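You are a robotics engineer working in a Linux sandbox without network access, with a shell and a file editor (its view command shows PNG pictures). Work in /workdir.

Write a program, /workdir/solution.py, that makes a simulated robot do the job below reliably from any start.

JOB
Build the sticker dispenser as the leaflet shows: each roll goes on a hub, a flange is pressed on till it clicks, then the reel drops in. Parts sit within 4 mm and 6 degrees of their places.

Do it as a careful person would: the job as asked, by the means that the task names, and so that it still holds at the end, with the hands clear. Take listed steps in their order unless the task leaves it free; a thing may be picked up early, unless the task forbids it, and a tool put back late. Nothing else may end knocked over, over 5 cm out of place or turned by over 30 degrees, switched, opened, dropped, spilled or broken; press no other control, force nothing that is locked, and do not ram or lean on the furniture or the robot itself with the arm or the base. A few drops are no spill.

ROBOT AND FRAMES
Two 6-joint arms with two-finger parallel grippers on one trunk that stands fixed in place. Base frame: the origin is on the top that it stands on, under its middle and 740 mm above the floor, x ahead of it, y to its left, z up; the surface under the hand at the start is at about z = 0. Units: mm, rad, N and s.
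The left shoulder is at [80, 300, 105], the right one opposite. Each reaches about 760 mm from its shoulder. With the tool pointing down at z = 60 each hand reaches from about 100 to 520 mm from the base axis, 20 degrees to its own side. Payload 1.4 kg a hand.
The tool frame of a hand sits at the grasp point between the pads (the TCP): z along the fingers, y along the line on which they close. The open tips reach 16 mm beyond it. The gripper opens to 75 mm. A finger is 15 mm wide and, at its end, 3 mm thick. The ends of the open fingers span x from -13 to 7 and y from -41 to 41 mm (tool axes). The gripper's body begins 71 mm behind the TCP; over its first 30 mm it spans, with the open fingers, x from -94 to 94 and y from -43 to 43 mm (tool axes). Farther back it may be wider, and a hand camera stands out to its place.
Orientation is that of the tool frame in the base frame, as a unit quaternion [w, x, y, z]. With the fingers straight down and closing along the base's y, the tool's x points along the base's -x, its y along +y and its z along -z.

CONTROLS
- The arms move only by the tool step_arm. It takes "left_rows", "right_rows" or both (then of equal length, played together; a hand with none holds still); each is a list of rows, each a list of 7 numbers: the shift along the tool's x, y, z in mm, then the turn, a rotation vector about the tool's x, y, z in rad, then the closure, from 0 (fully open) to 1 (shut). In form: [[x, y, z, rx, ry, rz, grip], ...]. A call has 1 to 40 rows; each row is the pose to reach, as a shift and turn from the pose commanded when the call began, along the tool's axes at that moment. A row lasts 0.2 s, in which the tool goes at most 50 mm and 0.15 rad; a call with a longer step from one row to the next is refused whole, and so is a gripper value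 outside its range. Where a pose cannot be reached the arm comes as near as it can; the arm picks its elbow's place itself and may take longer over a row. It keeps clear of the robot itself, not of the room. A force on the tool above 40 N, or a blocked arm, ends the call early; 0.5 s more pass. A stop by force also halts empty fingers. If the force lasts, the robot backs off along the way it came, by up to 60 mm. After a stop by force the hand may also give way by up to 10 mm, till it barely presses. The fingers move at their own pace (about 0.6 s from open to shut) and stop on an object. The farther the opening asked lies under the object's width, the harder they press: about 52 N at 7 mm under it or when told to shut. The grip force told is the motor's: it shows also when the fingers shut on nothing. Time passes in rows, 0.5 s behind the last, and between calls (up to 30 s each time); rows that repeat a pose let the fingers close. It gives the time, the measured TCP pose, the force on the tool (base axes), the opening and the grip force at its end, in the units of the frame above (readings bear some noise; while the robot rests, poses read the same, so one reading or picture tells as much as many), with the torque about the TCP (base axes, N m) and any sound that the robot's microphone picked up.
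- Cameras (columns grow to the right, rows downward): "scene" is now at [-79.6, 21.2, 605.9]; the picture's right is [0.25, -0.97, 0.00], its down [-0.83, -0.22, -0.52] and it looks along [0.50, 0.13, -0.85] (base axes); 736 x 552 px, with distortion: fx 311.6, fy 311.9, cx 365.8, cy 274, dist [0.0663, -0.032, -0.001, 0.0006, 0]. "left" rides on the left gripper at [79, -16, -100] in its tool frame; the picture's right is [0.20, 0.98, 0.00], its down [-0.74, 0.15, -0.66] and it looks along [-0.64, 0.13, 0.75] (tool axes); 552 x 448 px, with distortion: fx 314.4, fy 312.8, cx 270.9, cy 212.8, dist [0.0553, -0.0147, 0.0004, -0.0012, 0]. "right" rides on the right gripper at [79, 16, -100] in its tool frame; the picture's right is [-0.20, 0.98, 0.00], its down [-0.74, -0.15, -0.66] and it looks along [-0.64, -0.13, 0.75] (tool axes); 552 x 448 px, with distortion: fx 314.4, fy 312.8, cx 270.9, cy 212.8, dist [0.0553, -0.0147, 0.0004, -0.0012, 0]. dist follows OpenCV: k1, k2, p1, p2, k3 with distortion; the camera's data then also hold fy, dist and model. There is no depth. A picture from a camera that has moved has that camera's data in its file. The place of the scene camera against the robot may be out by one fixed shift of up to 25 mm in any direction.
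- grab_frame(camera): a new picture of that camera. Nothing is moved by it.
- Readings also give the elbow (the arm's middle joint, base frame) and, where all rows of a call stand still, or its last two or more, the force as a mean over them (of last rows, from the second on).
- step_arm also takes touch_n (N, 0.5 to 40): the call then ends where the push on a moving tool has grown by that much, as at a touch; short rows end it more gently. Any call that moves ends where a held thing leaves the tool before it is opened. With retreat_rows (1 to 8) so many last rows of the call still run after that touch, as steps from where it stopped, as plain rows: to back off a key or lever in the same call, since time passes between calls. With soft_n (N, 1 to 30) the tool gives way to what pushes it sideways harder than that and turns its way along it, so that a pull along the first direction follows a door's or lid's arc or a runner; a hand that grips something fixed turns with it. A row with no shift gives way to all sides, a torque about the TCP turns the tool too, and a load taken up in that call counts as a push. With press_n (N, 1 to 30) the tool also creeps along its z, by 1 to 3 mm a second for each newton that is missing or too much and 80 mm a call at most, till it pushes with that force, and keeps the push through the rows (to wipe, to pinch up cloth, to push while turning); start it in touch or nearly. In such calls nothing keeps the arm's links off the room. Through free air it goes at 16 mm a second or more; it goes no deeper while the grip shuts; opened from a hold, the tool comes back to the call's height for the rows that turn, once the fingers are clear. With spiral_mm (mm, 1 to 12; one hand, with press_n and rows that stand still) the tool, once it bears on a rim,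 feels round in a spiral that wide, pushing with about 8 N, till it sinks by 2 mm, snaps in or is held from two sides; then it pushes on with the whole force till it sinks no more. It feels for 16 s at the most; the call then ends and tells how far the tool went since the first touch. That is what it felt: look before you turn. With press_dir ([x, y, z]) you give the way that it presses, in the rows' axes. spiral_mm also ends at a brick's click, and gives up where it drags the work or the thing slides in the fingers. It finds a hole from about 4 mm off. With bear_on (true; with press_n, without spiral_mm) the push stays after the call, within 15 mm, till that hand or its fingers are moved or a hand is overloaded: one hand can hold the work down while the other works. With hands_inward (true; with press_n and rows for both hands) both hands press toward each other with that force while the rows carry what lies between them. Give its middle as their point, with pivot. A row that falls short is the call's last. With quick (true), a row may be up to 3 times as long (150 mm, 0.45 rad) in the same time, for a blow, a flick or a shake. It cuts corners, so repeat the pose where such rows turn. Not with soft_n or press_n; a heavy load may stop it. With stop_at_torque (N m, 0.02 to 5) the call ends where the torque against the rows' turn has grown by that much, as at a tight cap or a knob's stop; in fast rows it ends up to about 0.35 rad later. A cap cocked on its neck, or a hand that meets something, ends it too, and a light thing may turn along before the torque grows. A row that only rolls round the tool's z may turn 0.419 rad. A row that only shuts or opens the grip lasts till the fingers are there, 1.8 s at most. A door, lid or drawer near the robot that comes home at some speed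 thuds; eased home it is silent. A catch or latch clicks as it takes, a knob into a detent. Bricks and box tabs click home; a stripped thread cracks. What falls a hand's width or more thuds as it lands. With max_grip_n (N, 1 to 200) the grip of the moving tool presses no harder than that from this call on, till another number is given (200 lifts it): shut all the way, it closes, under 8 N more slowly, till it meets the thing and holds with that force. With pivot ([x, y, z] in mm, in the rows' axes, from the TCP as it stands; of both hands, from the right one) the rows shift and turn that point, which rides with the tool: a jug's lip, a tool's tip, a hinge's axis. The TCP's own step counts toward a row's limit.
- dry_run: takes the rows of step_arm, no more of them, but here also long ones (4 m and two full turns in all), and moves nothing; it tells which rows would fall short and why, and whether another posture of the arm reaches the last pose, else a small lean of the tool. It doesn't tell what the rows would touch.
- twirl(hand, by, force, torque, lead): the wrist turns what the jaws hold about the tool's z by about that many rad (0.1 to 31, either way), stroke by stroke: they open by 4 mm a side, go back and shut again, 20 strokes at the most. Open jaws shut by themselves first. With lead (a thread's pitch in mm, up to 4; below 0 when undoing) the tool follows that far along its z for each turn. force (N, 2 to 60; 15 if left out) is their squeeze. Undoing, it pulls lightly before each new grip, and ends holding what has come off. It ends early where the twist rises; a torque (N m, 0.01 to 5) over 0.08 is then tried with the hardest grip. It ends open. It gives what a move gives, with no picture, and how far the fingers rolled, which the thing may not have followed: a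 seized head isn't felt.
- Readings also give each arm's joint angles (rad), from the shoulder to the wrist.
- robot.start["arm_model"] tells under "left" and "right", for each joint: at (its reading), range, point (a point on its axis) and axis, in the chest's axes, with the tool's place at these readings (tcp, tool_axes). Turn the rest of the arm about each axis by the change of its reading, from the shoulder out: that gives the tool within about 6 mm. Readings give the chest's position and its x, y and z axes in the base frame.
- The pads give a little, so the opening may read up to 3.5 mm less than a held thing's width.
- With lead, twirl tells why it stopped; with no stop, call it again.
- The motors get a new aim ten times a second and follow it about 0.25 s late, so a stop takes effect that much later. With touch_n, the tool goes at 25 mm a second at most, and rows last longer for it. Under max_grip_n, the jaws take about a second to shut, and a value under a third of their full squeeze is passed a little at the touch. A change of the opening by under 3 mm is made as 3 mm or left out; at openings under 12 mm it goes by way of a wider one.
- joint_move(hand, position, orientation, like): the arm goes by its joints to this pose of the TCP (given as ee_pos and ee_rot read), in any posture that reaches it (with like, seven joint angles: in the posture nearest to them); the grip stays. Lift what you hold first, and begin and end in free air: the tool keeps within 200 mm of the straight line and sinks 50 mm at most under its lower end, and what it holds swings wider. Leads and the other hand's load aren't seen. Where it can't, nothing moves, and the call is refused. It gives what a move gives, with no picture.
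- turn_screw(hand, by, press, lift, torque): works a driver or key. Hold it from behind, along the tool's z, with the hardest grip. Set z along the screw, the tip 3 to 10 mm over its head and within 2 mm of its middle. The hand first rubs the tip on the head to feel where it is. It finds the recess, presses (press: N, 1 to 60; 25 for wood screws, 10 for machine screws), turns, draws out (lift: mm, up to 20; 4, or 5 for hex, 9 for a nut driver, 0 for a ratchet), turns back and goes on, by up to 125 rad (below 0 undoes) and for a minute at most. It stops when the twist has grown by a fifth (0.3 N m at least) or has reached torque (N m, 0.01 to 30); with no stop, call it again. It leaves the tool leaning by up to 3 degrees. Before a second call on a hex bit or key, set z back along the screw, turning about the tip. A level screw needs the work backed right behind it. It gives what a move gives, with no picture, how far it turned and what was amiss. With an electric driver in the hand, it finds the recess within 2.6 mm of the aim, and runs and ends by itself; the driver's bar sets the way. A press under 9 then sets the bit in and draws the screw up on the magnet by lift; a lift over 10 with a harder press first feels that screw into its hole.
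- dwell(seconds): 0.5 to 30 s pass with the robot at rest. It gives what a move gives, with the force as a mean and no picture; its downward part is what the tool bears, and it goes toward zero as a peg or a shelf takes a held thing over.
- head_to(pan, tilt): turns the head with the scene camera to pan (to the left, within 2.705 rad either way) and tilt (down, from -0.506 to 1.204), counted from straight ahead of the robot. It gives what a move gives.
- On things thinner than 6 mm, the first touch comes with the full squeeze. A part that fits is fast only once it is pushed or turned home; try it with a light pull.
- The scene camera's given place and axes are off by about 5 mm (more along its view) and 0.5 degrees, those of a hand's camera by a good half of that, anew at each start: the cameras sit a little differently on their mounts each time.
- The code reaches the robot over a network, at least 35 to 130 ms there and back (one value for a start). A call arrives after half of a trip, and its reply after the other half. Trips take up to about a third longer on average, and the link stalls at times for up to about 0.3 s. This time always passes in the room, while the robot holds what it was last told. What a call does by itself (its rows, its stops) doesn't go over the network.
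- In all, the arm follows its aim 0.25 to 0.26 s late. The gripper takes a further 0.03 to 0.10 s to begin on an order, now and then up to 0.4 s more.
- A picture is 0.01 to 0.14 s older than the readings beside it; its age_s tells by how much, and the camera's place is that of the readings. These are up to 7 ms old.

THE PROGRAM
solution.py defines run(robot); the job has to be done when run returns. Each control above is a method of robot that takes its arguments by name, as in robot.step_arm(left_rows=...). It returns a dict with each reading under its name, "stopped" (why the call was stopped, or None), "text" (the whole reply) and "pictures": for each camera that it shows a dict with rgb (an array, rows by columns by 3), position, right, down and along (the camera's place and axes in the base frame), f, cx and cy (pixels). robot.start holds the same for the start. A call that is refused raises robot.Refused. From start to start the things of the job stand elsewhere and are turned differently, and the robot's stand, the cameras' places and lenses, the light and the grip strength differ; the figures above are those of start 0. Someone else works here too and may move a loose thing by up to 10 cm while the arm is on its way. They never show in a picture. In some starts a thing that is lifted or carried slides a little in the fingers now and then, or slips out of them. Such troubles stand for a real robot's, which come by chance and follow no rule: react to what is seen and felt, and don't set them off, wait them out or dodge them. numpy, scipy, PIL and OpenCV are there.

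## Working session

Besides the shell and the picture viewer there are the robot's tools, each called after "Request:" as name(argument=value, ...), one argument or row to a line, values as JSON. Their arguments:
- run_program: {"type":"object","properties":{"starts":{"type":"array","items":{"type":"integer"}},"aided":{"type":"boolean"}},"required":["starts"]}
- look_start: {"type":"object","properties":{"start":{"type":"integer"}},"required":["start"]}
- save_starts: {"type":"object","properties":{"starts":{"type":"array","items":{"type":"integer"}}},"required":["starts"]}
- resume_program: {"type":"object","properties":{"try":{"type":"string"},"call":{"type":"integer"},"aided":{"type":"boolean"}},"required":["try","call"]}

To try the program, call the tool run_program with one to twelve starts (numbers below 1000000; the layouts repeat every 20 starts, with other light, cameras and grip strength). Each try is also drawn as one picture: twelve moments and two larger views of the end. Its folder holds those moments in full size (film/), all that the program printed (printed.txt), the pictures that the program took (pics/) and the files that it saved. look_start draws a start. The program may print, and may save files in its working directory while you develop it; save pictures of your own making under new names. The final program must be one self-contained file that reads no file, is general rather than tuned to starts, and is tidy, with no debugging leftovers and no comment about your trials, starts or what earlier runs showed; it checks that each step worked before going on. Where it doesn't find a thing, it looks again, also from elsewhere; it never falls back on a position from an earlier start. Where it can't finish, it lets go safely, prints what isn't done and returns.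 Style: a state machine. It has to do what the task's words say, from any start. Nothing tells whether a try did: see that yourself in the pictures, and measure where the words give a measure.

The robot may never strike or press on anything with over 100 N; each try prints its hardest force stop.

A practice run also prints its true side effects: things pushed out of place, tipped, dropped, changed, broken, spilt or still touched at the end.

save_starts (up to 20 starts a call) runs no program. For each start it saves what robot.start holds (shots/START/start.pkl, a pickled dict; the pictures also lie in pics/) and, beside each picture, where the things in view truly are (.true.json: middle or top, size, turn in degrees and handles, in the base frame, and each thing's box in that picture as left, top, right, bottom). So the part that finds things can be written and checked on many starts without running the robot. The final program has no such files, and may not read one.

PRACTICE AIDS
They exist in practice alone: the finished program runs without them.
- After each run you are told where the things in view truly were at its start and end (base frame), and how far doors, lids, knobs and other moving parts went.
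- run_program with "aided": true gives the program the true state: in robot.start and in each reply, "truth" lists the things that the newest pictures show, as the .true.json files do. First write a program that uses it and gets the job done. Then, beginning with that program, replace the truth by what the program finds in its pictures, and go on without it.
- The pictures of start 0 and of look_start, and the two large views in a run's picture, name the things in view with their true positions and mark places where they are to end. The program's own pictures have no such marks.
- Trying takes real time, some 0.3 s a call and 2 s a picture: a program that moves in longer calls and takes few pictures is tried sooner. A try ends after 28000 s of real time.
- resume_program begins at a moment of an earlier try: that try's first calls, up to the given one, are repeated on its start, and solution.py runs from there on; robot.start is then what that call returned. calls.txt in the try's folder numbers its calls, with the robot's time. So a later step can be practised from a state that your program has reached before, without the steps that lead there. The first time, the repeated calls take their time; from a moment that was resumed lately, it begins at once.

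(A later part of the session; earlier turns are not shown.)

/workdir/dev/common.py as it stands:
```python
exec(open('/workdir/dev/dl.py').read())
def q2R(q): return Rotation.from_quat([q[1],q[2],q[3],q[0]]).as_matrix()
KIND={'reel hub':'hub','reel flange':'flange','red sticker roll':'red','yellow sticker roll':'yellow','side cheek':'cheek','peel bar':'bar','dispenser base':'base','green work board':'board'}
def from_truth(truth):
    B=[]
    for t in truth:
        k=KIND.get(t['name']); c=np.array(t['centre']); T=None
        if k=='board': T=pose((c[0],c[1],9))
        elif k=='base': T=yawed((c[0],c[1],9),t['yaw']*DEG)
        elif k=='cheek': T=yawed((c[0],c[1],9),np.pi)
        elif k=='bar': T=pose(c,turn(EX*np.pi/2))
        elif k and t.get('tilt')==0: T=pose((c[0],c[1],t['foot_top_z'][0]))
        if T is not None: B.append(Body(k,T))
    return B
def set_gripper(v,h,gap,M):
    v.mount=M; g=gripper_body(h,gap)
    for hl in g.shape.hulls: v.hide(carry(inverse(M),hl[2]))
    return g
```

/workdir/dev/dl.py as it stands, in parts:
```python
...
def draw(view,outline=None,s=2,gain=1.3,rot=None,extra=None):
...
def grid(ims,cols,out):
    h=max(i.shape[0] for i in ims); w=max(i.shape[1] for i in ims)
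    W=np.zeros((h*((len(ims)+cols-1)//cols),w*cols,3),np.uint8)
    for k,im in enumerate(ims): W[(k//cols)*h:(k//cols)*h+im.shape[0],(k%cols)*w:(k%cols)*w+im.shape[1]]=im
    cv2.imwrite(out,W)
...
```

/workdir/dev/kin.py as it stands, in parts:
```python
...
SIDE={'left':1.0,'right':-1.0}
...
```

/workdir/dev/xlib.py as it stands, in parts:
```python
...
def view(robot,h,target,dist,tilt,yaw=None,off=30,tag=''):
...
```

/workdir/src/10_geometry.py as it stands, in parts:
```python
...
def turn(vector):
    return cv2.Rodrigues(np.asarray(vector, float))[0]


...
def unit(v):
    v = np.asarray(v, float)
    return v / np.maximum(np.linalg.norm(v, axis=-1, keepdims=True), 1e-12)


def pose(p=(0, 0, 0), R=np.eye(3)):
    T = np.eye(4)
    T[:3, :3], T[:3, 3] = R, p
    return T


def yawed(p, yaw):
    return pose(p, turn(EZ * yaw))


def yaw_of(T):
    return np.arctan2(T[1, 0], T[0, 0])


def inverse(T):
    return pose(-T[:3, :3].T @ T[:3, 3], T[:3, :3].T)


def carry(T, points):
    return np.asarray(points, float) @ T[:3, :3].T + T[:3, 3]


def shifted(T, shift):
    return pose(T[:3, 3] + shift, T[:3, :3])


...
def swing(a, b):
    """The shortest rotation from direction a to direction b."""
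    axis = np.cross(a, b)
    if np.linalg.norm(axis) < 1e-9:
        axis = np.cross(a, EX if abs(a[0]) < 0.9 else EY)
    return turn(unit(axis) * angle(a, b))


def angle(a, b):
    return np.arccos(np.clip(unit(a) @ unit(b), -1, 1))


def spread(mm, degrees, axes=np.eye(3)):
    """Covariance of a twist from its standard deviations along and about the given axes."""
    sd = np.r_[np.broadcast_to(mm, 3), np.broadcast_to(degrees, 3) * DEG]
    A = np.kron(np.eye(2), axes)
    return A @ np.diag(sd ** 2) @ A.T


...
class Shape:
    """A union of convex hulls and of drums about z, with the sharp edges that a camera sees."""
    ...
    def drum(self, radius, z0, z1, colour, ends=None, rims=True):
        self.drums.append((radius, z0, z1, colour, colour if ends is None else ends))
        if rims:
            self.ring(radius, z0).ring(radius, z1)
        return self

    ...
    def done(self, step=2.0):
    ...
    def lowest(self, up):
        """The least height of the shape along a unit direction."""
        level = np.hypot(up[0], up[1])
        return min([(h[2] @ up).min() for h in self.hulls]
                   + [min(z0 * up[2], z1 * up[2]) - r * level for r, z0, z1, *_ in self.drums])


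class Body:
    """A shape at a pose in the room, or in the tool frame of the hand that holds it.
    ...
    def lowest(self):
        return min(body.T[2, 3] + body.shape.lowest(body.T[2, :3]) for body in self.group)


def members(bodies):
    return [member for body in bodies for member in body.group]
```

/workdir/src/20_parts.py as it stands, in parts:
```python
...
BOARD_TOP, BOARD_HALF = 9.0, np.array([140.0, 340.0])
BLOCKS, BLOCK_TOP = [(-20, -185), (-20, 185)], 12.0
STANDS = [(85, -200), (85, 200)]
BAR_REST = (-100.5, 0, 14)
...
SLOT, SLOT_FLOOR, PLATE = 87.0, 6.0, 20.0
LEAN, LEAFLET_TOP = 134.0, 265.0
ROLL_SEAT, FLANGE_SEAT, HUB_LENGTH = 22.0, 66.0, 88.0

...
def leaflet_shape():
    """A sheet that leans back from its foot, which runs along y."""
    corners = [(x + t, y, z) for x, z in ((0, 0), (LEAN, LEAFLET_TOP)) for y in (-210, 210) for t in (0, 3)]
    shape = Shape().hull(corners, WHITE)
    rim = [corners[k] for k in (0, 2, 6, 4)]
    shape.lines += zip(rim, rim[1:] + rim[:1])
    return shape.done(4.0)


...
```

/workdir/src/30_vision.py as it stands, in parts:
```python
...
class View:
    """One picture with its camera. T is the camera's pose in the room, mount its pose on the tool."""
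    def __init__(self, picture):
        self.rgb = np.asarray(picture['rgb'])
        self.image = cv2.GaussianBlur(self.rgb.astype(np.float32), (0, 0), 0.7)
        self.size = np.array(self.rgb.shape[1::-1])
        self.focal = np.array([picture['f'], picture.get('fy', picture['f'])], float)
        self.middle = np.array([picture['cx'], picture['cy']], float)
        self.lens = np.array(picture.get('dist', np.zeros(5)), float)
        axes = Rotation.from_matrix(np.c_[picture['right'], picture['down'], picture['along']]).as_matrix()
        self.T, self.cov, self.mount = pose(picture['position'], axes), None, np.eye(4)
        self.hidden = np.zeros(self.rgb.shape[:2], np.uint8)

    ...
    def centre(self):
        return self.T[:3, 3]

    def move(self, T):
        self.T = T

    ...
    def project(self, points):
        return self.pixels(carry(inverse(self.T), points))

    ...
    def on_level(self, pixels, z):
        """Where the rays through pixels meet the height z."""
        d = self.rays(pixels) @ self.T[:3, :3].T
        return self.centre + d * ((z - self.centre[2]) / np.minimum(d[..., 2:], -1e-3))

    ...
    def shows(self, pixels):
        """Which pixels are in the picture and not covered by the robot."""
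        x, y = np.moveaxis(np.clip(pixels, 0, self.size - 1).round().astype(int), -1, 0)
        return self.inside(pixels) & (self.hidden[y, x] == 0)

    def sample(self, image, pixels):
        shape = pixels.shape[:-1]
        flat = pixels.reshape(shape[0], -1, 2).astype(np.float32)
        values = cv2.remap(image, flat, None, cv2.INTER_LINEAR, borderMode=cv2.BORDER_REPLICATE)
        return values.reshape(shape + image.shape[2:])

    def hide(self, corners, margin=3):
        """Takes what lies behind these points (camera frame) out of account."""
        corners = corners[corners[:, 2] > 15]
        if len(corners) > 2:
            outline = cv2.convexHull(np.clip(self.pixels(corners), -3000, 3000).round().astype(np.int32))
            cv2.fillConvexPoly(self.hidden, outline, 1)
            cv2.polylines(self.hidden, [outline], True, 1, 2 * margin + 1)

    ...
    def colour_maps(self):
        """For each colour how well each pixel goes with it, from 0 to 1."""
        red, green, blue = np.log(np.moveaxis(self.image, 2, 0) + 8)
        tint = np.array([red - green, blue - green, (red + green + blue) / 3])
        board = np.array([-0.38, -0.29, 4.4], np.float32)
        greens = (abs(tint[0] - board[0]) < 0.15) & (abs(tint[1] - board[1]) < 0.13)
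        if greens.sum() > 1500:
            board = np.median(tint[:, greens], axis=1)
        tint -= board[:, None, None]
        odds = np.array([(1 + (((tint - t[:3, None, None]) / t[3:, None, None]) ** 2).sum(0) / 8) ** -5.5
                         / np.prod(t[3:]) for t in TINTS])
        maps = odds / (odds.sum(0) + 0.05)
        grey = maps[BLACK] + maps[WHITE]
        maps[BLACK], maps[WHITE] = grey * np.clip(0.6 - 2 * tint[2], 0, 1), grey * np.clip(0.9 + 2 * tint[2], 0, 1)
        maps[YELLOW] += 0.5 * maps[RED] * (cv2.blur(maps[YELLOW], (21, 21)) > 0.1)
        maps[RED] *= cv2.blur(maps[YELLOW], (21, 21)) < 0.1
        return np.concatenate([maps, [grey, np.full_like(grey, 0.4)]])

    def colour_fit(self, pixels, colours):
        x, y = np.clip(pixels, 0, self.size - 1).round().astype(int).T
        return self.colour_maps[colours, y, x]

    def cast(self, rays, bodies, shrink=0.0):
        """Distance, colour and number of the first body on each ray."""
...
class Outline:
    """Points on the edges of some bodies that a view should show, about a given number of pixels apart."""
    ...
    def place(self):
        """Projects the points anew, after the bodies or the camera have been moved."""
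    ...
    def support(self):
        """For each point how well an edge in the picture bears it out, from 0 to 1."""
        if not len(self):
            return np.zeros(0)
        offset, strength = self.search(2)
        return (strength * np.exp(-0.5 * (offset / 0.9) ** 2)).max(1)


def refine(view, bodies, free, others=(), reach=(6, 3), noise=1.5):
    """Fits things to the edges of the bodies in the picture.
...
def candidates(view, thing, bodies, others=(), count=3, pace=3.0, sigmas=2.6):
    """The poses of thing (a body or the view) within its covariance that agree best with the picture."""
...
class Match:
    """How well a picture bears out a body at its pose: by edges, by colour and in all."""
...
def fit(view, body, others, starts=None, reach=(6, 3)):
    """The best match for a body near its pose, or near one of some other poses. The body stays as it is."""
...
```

View /workdir/pics/a.png

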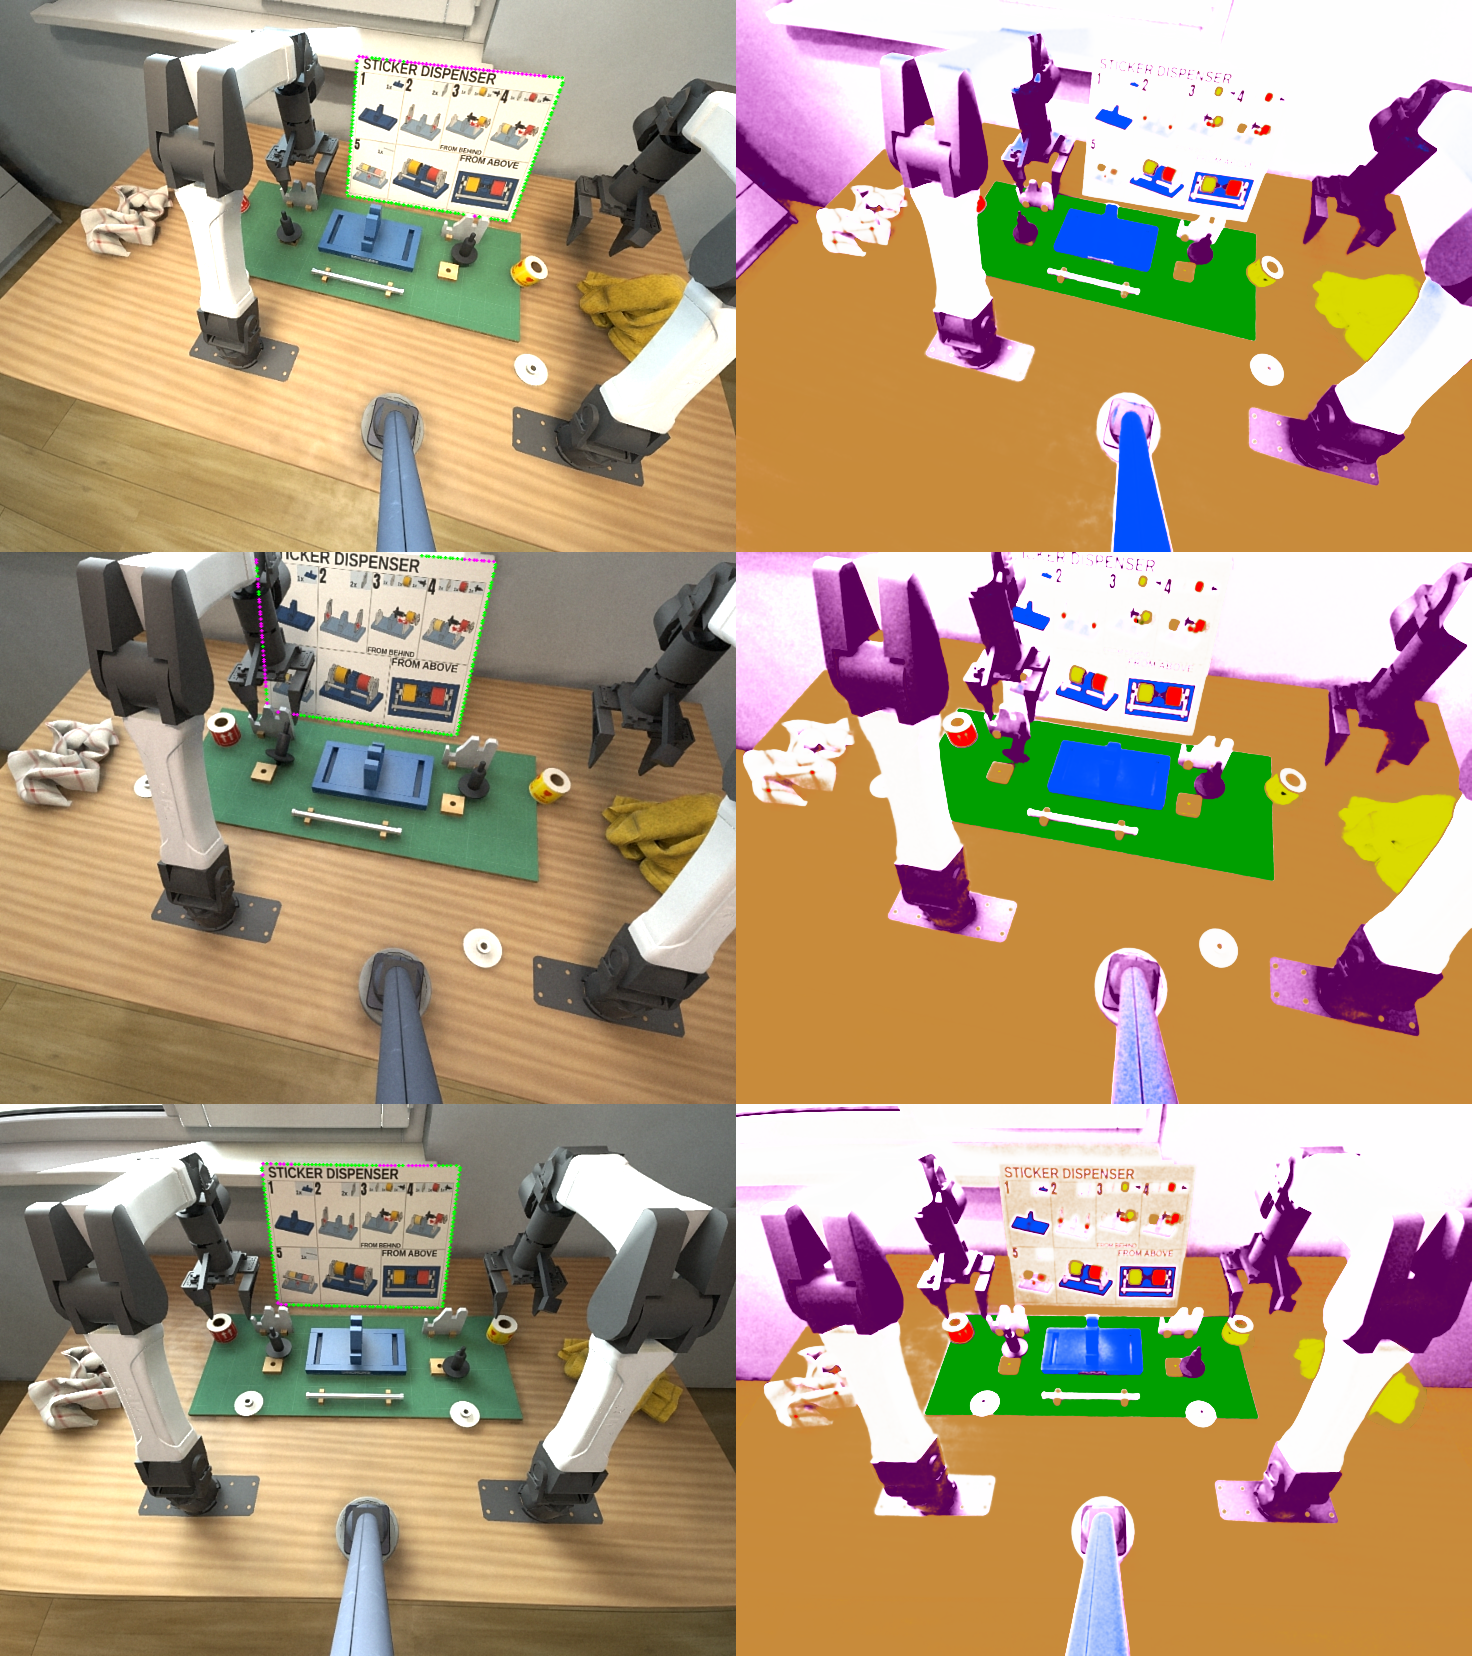

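```bash
cd /workdir; python3 - <<'E'
s=open('/workdir/src/20_parts.py').read()
s=s.replace("LEAN, LEAFLET_TOP = 134.0, 265.0\n","").replace("((0, 0), (LEAN, LEAFLET_TOP))","((0, 4), (150, 261))")
open('/workdir/src/20_parts.py','w').write(s)
s=open('/workdir/src/30_vision.py').read()
s=s.replace("grey * np.clip(0.6 - 2 * tint[2], 0, 1), grey * np.clip(0.9 + 2 * tint[2], 0, 1)","grey * np.clip(0.7 - 1.5 * tint[2], 0.25, 1), grey * np.clip(0.9 + 1.5 * tint[2], 0.1, 1)")
open('/workdir/src/30_vision.py','w').write(s)
E
cat > src/35_kinematics.py <<'E'
# ---------------------------------------------------------------- the arms' geometry

LOW = np.array([-2.583, -1.536, 0.035, -1.536, 0.035, -2.059])
HIGH = np.array([3.019, 2.059, 3.054, 1.536, 3.107, 2.059])
UPPER, FORE, BEND, WRIST, HAND, CRANK = 264.0, 252.24, 0.2402, 73.9, 166.4, 44.0
DOWN = np.diag([-1.0, 1.0, -1.0])


def foot_of(side):
    return np.array([60, 300 * side, 105.0])


def skeleton(side, q):
    """Shoulder, elbow and the wrist's two joints at these joint angles, and the tool's pose."""
    heading = turn(-EZ * side * q[0])
    pitches = np.array([q[1], q[1] + q[2] - BEND, q[1] + q[2] + q[3]])
    links = np.c_[np.sin(pitches), np.zeros(3), np.cos(pitches)] * [[UPPER], [FORE], [WRIST]]
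    points = foot_of(side) + np.cumsum(np.vstack([20 * EX, links]), 0) @ heading.T
    R = heading @ turn(EY * pitches[2]) @ turn(-EX * side * (q[4] - np.pi / 2)) @ turn(-EZ * side * q[5])
    return points, pose(points[3] + R @ [CRANK, 0, HAND], R)


def joint_angles(side, T):
    """The joint angles for tool poses (any number of them); NaN where the arm is too short."""
    R = T[..., :3, :3]
    x, y, z = np.moveaxis(T[..., :3, 3] - R @ [CRANK, 0, HAND] - foot_of(side), -1, 0)
    heading = np.arctan2(y, x)
    c, s = np.cos(heading)[..., None], np.sin(heading)[..., None]
    out, across = c * R[..., 0, :] + s * R[..., 1, :], c * R[..., 1, :] - s * R[..., 0, :]
    pitch = (np.arctan2(out[..., 2], R[..., 2, 2]) + 1) % (2 * np.pi) - 1
    u, v = np.hypot(x, y) - 20 - WRIST * np.sin(pitch), z - WRIST * np.cos(pitch)
    cosine = (u * u + v * v - UPPER ** 2 - FORE ** 2) / (2 * UPPER * FORE)
    elbow = np.arccos(np.where(abs(cosine) <= 1, cosine, np.nan))
    lean = np.arctan2(u, v) - np.arctan2(FORE * np.sin(elbow), UPPER + FORE * np.cos(elbow))
    return np.stack([-side * heading, lean, elbow + BEND, pitch - lean - elbow - BEND,
                     np.pi / 2 + side * np.arcsin(np.clip(across[..., 2], -1, 1)),
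                     -side * np.arctan2(across[..., 0], across[..., 1])], -1)


def slack(q):
    """How far joint angles are from their ends, and the elbow from being straight; below 0 out of reach."""
    room = np.minimum(np.minimum(q - LOW, HIGH - q).min(-1), q[..., 2] - BEND - 0.25)
    return np.nan_to_num(room, nan=-1.0)


def tilted(p, heading, tilt):
    """A tool pose with the fingers down, then tipped forward by tilt, then turned to a heading."""
    return pose(p, turn(EZ * heading) @ turn(-EY * tilt) @ DOWN)


def arm_balls(side, q):
    """Centres and radii of a chain of balls that covers an arm."""
    points, T = skeleton(side, q)
    chain = np.vstack([foot_of(side) * [1, 1, 0.2], points, carry(T, [(-44, 0, -90), (-10, 0, -20)])])
    return chain, np.array([52, 50, 58, 44, 44, 68, 58])
E
cat > src/40_room.py <<'E'
# ---------------------------------------------------------------- the room

INVENTORY = ('base', 'cheek', 'cheek', 'bar', 'yellow', 'red', 'hub', 'hub', 'flange', 'flange')
COLOURS = {'base': BLUE, 'cheek': WHITE, 'bar': STEEL, 'yellow': YELLOW, 'red': RED, 'hub': BLACK, 'flange': WHITE}
# The tilts (degrees) in which a part comes to rest, and in how many headings each is tried.
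ATTITUDES = {'base': [(0, 36)], 'cheek': [(0, 24), (90, 24), (-90, 24)], 'bar': [(90, 48)],
             'yellow': [(0, 1), (90, 16)], 'red': [(0, 1), (90, 16)], 'flange': [(0, 1), (180, 1), (155, 6)],
             'hub': [(0, 1), (38, 12), (75, 16), (105, 16)]}


class Room:
    """What is known of the work place. Loose parts are either placed, missing or in a hand."""

    def __init__(self):
        self.board, self.leaflet = None, None
        self.placed, self.missing = [], [Body(kind, np.eye(4)) for kind in INVENTORY]
        posts = [Shape().drum(50, 0, 160, BLACK).box((-38, 38), (-103, 103), (0, 8), BLACK).done()] * 2
        self.posts = [Body('arm', pose(foot_of(side) * [1, 1, 0]), shape=post) for side, post in zip((1, -1), posts)]
        self.posts.append(Body('mast', pose(), shape=Shape().drum(48, 0, 50, ANY).drum(25, 50, 600, ANY).done()))

    @property
    def bodies(self):
        return [self.board] + self.placed + [self.leaflet] * bool(self.leaflet)

    def floor(self, points):
        """The height of the board or the table under points."""
        on = (abs(carry(inverse(self.board.T), points)[..., :2]) < BOARD_HALF).all(-1)
        return BOARD_TOP * on

    def lose(self, body):
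        self.placed.remove(body)
        self.missing.append(body)

    def put(self, body, match):
        if body in self.missing:
            self.missing.remove(body)
            self.placed.append(body)
        body.move(match.T)
        body.cov = match.cov

    def find_board(self, view):
        """Finds the board as the green rectangle of its size, and sets the scene camera by it."""
        x, y = np.meshgrid(np.arange(-100, 800, 5.0), np.arange(-900, 900, 5.0), indexing='ij')
        pixels = view.project(np.stack([x, y, x * 0 + BOARD_TOP], 2))
        green = np.float32((view.sample(view.colour_maps[GREEN], pixels) - 0.4) * view.shows(pixels))
        u, v = np.meshgrid(*[np.arange(-390, 391, 5.0)] * 2, indexing='ij')
        best = []
        for yaw in np.arange(-40, 41, 2) * DEG:
            local = np.stack([u, v], 2) @ turn(EZ * yaw)[:2, :2]
            score = cv2.filter2D(green, -1, np.float32((abs(local) < BOARD_HALF).all(2)), borderType=cv2.BORDER_CONSTANT)
            best.append((score.max(), x.flat[score.argmax()], y.flat[score.argmax()], yaw))
        _, x, y, yaw = max(best)
        board = Body('board', yawed((x, y, BOARD_TOP), yaw), spread((8, 8, 0.01), (0.01, 0.01, 1.5)))
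        view.cov = spread((4, 4, 7), 0.5)
        board.move(candidates(view, board, [board], count=1)[0])
        outline, _ = refine(view, [board], {board: board.T, view: view.T}, reach=(8, 5, 3))
        if len(outline) > 60 and outline.support().mean() > 0.35:
            self.board, board.cov = board, None
            self.find_leaflet(view)

    def find_leaflet(self, view):
        """Looks for the leaflet behind the board."""
        sheet = Body('leaflet', self.board.T @ pose((170, 0, -BOARD_TOP)), spread((12, 70, 1), (0.2, 1, 3)))
        match = fit(view, sheet, [self.board], reach=(8, 5, 3))
        if match.good:
            self.leaflet = match.body
            self.leaflet.cov = None

    def usual_places(self, body):
        """The holders on the board that are meant for a part."""
        places = {'cheek': [yawed((*xy, 0), yaw) for xy in STANDS for yaw in (0, np.pi)],
                  'bar': [pose(BAR_REST, turn(EX * np.pi / 2))],
                  'hub': [pose((*xy, BLOCK_TOP - 10)) for xy in BLOCKS]}.get(body.kind, [])
        return [self.board.T @ T for T in places]

    def resting(self, body, R, middle):
        """A twin of a body, turned so, that lies on the floor with its middle over a point."""
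        twin = body.twin(pose(middle - R @ body.shape.middle, R))
        twin.move(shifted(twin.T, EZ * (self.floor(middle) - twin.lowest())))
        return twin

    def search(self, view, body, near=None, reach=150):
        """Looks for a part, all over the table or near a point. Returns the best good match, or None."""
        others = [other for other in self.bodies if other is not body] + view.load
        matches = []
        for seed in self.seeds(view, body, others, near, reach):
            matches.append(self.recognise(view, body, others, seed))
        matches = [match for match in matches if match.good and self.is_free(match.body, body)]
        return max(matches, key=lambda match: match.score, default=None)

    def is_free(self, twin, body):
        """Whether a part could be there: not inside another, under the floor or floating over it."""
        others = [other for other in members(self.bodies) if other not in body.group]
        inner = carry(twin.T, (twin.shape.points + twin.shape.middle) / 2)
        deep = np.mean(distance(others, inner) < -2)
        return deep < 0.15 and -9 < twin.lowest() < 9 + 85 * (distance(others, carry(twin.T, twin.shape.points)).min() < 8)

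    def unexplained(self, view, pixels, others):
        """For each colour the evidence at these pixels that known things do not account for."""
        flat = pixels.reshape(-1, 2)
        due = view.cast(view.rays(flat), members(others))[1]
        new = np.where(due == ANY, 1, 1 - view.colour_fit(flat, due)).reshape(pixels.shape[:-1])
        return np.array([view.sample(layer, pixels) * new for layer in view.colour_maps])

    def seeds(self, view, body, others, near, reach):
        """Places where much of a part's colour is seen."""
        x, y = np.meshgrid(np.arange(-20, 620, 9.0), np.arange(-850, 851, 9.0), indexing='ij')
        points = np.stack([x, y, x * 0], 2)
        points[..., 2] = self.floor(points) + min(body.shape.middle[2] * 0.7, 25) + 2
        pixels = view.project(points)
        allowed = view.shows(pixels) & (carry(inverse(view.T), points)[..., 2] > 60)
        if near is not None:
            allowed &= np.hypot(x - near[0], y - near[1]) < reach
        if self.leaflet:
            local = carry(inverse(self.leaflet.T), points)
            allowed &= (local[..., 0] < 0) | (abs(local[..., 1]) > 215)
        kinds = [member.kind for member in body.group]
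        colour = COLOURS[next((kind for kind in kinds if kind in ('base', 'yellow', 'red')), body.kind)]
        evidence = np.zeros(x.shape, np.float32)
        if allowed.any():
            evidence[allowed] = self.unexplained(view, pixels[allowed][:, None], others)[colour, :, 0]
        size = 5 if body.kind in ('base', 'bar') else 1.8
        evidence = cv2.GaussianBlur(evidence, (0, 0), size) - 0.7 * cv2.GaussianBlur(evidence, (0, 0), 3 * size)
        seeds = []
        while len(seeds) < 5 and evidence.max() > (0.03 if body.kind == 'bar' else 0.1):
            seeds.append(points.reshape(-1, 3)[evidence.argmax()])
            evidence[np.linalg.norm(points - seeds[-1], axis=2) < 22 * size] = 0
        return seeds

    def recognise(self, view, body, others, seed):
        """The best match for a part near a point, from its silhouettes in all the ways it can lie."""
        distance = np.linalg.norm(seed - view.centre)
        step = 1.25 * body.shape.radius * view.focal[0] / distance / 18
        more = 4 + int(35 * view.focal[0] / distance / step)
        line = np.arange(-18 - more, 19 + more) * step
        pixels = view.project(seed) + np.stack(np.meshgrid(line, line), 2)
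        evidence = np.float32((self.unexplained(view, pixels, others) - 0.35) * view.shows(pixels))
        rays = view.rays(pixels[more:-more, more:-more].reshape(-1, 2))
        ranked = []
        for tilt, count in ATTITUDES[body.kind]:
            tried = []
            for heading in np.arange(count) * 2 * np.pi / count:
                twin = self.resting(body, turn(EZ * heading) @ turn(EY * tilt * DEG), seed)
                twin.move(shifted(twin.T, view.on_level(view.project(seed), twin.centre[2]) - twin.centre))
                colours = view.cast(rays, twin.group)[1].reshape(37, 37)
                score = sum((cv2.matchTemplate(evidence[c], np.float32(colours == c), cv2.TM_CCORR)
                             for c in np.unique(colours) if c != ANY), np.zeros((2 * more + 1,) * 2))
                row, column = np.unravel_index(score.argmax(), score.shape)
                middle = view.on_level(pixels[row + 18, column + 18], twin.centre[2])
                tried.append((score.max(), self.resting(body, twin.T[:3, :3], middle).T))
            ranked += sorted(tried, key=lambda entry: -entry[0])[:4 if body.kind in ('base', 'cheek') else 2]
        ranked.sort(key=lambda entry: -entry[0])
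        starts = [T for score, T in ranked[:6] if score >= ranked[0][0] - 0.4 * abs(ranked[0][0])]
        twin = body.twin()
        twin.cov = spread((6, 6, 1), (0.2, 0.2, 6)) if body.kind == 'base' else spread((6, 6, 4), 10)
        return self.levelled(view, fit(view, twin, others, starts, reach=(7, 4, 3)), others)

    def levelled(self, view, match, others):
        """The match of a part that stands flat on the floor, if that is about as good as the given one."""
        body = match.body
        if body.kind == 'bar' or angle(body.axis, EZ) > 14 * DEG or body.lowest() > BOARD_TOP + 8:
            return match
        twin = self.resting(body, swing(body.axis, EZ) @ body.T[:3, :3], body.centre)
        twin.cov = spread((3, 3, 0.6), (0.3, 0.3, 3))
        level = fit(view, twin, others, [twin.T], reach=(4, 3))
        return level if level.score > match.score - 0.08 * abs(match.score) else match

    def in_holder(self, view, body):
        """The match of a part in one of its holders, or None."""
        others = [other for other in self.bodies if other is not body] + view.load
        twin = body.twin()
        twin.cov = spread((0.7, 1.5 if body.kind != 'hub' else 0.7, 0.3), 0.4)
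        free = [T for T in self.usual_places(body) if self.is_free(body.twin(T), body)]
        matches = [fit(view, twin, others, [T], reach=(3,)) for T in free]
        return max([match for match in matches if match.good and match.seen > 0.5 and match.colour > 0.65],
                   key=lambda match: match.score, default=None)

    def take_stock(self, view):
        """Looks for every part that is missing."""
        failed = set()
        for body in sorted(self.missing, key=lambda body: INVENTORY.index(body.kind)):
            if body.kind not in failed:
                match = self.in_holder(view, body) or self.search(view, body)
                if match:
                    self.put(body, match)
                else:
                    failed.add(body.kind)


def distance(bodies, points, far=40.0):
    """Each point's distance from the nearest of these bodies, up to far."""
    least = np.full(len(points), far)
    for body in bodies:
        local = carry(inverse(body.T), points)
        near = np.flatnonzero(((local > body.shape.lo - far) & (local < body.shape.hi + far)).all(1))
        if len(near):
            least[near] = np.minimum(least[near], body.shape.distance(local[near]))
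    return least


def hide_robot(view, arms):
    """Takes arms (side, joint angles) and the scene camera's mast out of account in a view."""
    ball = np.array([p for p in product((-1, 0, 1), repeat=3) if any(p)], float)
    ball, into = unit(ball) * 1.08, inverse(view.T)
    for side, q in arms:
        chain, radii = arm_balls(side, q)
        for k in range(len(chain) - 1):
            view.hide(carry(into, np.vstack([chain[k] + ball * radii[k], chain[k + 1] + ball * radii[k + 1]])), 1)
        view.hide(carry(into, foot_of(side) * [1, 1, 0] + list(product((-42, 42), (-108, 108), (0, 8)))), 1)
    view.hide(carry(into, np.vstack([ball * 55 + (0, 0, 10), ball * 30 + (0, 0, 420)])), 1)
E
python3 - <<'E'
s=open('/workdir/src/30_vision.py').read()
s=s.replace("self.hidden = np.zeros(self.rgb.shape[:2], np.uint8)","self.hidden, self.load = np.zeros(self.rgb.shape[:2], np.uint8), []")
open('/workdir/src/30_vision.py','w').write(s)
s=open('/workdir/src/40_room.py').read()
s=s.replace("""        distance = np.linalg.norm(seed - view.centre)
        step = 1.25 * body.shape.radius * view.focal[0] / distance / 18
        more = 4 + int(35 * view.focal[0] / distance / step)
""","""        scale = view.focal[0] / np.linalg.norm(seed - view.centre)
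        step = 1.25 * body.shape.radius * scale / 18
        more = 4 + int(35 * scale / step)
""")
open('/workdir/src/40_room.py','w').write(s)
E
cat > dev/t10.py <<'E'
exec(open('/workdir/dev/common.py').read())
ims=[]
for s in map(int,sys.argv[1:]):
    f=glob.glob(f'shots/{s}/pics/*scene.png')[0]; st=pickle.load(open(f'shots/{s}/start.pkl','rb'))
    tr=json.load(open(f[:-4]+'.true.json'))['things']; v=View(st['pictures']['scene']); t0=time.time()
    hide_robot(v,[(SIDE[h],np.array(st[h+'_joint angles'])[[0,1,3,4,5,6]]) for h in SIDE])
    R=Room(); R.find_board(v); R.take_stock(v)
    tb=[t for t in tr if 'board' in t['name']][0]; off=R.board.T[:3,3]-[*tb['centre'][:2],9]
    out=[]
    for b in R.placed:
        c=[t for t in tr if KIND.get(t['name'])==b.kind]; m=Match(v,b,[x for x in R.bodies if x is not b])
        t=min(c,key=lambda t:np.linalg.norm(b.centre-off-t['centre']),default=None)
        e=np.linalg.norm(b.centre-off-t['centre']) if t else 999; tl=angle(b.axis,EZ)/DEG
        a=((yaw_of(b.T)/DEG-t['yaw']+180)%360-180) if t and b.kind in('base','cheek') else (tl-t['tilt'] if t and b.kind!='bar' else 0)
        if e>4 or abs(a)>8 or m.edges+m.colour<1.2: out.append('%s e%.0f a%.0f (%.2f %.2f %.2f)'%(b.kind,e,a,m.seen,m.edges,m.colour))
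    print(s,'%.1fs'%(time.time()-t0),off[:2].round(0),'%.1f'%(yaw_of(R.board.T)/DEG),'leaf' if R.leaflet else 'NOLEAF','missing',[b.kind for b in R.missing],*out)
    im=draw(v,Outline(v,R.bodies),s=1.4); im[cv2.resize(v.hidden,im.shape[1::-1])>0]//=2; ims.append(im)
grid(ims[:4],2,'pics/a.png')
E
python3 dev/t10.py 1 2 8 13 0 3 4 5 6 7 9 10 11 12 14 15 16 17 18 19
```

```text
1 5.6s [ 8. -7.] -0.1 leaf missing ['cheek', 'flange'] yellow e9 a-2 (0.98 0.82 0.76)
2 5.5s [-5. 15.] 0.1 leaf missing [] yellow e193 a88 (1.00 0.45 0.99) flange e11 a176 (1.00 0.69 0.88)
8 4.6s [15.  1.] -0.1 leaf missing ['hub'] flange e5 a142 (1.00 0.89 0.96) flange e3 a157 (1.00 0.83 0.98)
13 4.3s [-3. -3.] -0.0 leaf missing [] yellow e7 a-2 (0.98 0.80 0.80) hub e11 a41 (1.00 0.35 0.91)
0 4.9s [-15.  -7.] -0.1 leaf missing ['cheek', 'red'] yellow e11 a-3 (0.97 0.84 0.80) hub e15 a32 (0.99 0.50 0.86) flange e953 a153 (1.00 0.41 0.94)
3 2.5s [17. 10.] -0.2 leaf missing []
4 4.9s [-6.  5.] -0.1 leaf missing ['cheek', 'red', 'hub'] yellow e273 a99 (1.00 0.35 0.99) flange e380 a145 (1.00 0.35 0.98)
5 3.7s [ -4. -17.] 0.3 leaf missing ['bar', 'flange'] yellow e15 a-3 (0.74 0.76 0.63)
6 3.9s [ 7. -2.] -0.3 leaf missing ['red']
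7 4.5s [ 5. 20.] 0.4 leaf missing ['cheek', 'red', 'flange', 'flange']
9 4.6s [13. 13.] 0.1 leaf missing ['cheek', 'red'] flange e980 a150 (1.00 0.39 0.98)
10 3.6s [-10.   1.] 0.2 leaf missing ['bar']
11 3.5s [ 3. 11.] 0.1 leaf missing ['flange'] yellow e11 a-5 (0.53 0.79 0.89) red e6 a-4 (0.61 0.84 0.80)
12 5.1s [10. 15.] 0.0 leaf missing ['cheek', 'red'] hub e6 a-3 (0.65 0.45 0.80) flange e8 a179 (1.00 0.87 0.99) flange e227 a178 (0.67 0.36 0.97)
14 5.4s [8. 4.] 0.7 leaf missing ['cheek'] yellow e15 a-6 (0.84 0.75 0.62) hub e13 a40 (0.67 0.39 0.84) flange e3 a154 (1.00 0.83 0.96) flange e184 a160 (1.00 0.35 0.98)
15 4.8s [17. 14.] -0.1 leaf missing ['cheek', 'red'] yellow e7 a-2 (0.99 0.85 0.77) hub e15 a32 (0.99 0.35 0.87) flange e327 a156 (0.97 0.36 0.93)
16 3.4s [ 3. -9.] -0.5 leaf missing ['flange'] red e7 a-1 (0.99 0.85 0.79)
17 3.1s [8. 1.] 0.1 leaf missing ['red'] flange e4 a148 (1.00 0.86 0.98) flange e9 a148 (1.00 0.78 0.96)
18 4.2s [19. -6.] -0.1 leaf missing ['red'] flange e4 a155 (1.00 0.85 0.96)
19 3.5s [-7. 12.] -0.1 leaf missing ['cheek', 'red', 'flange']
```

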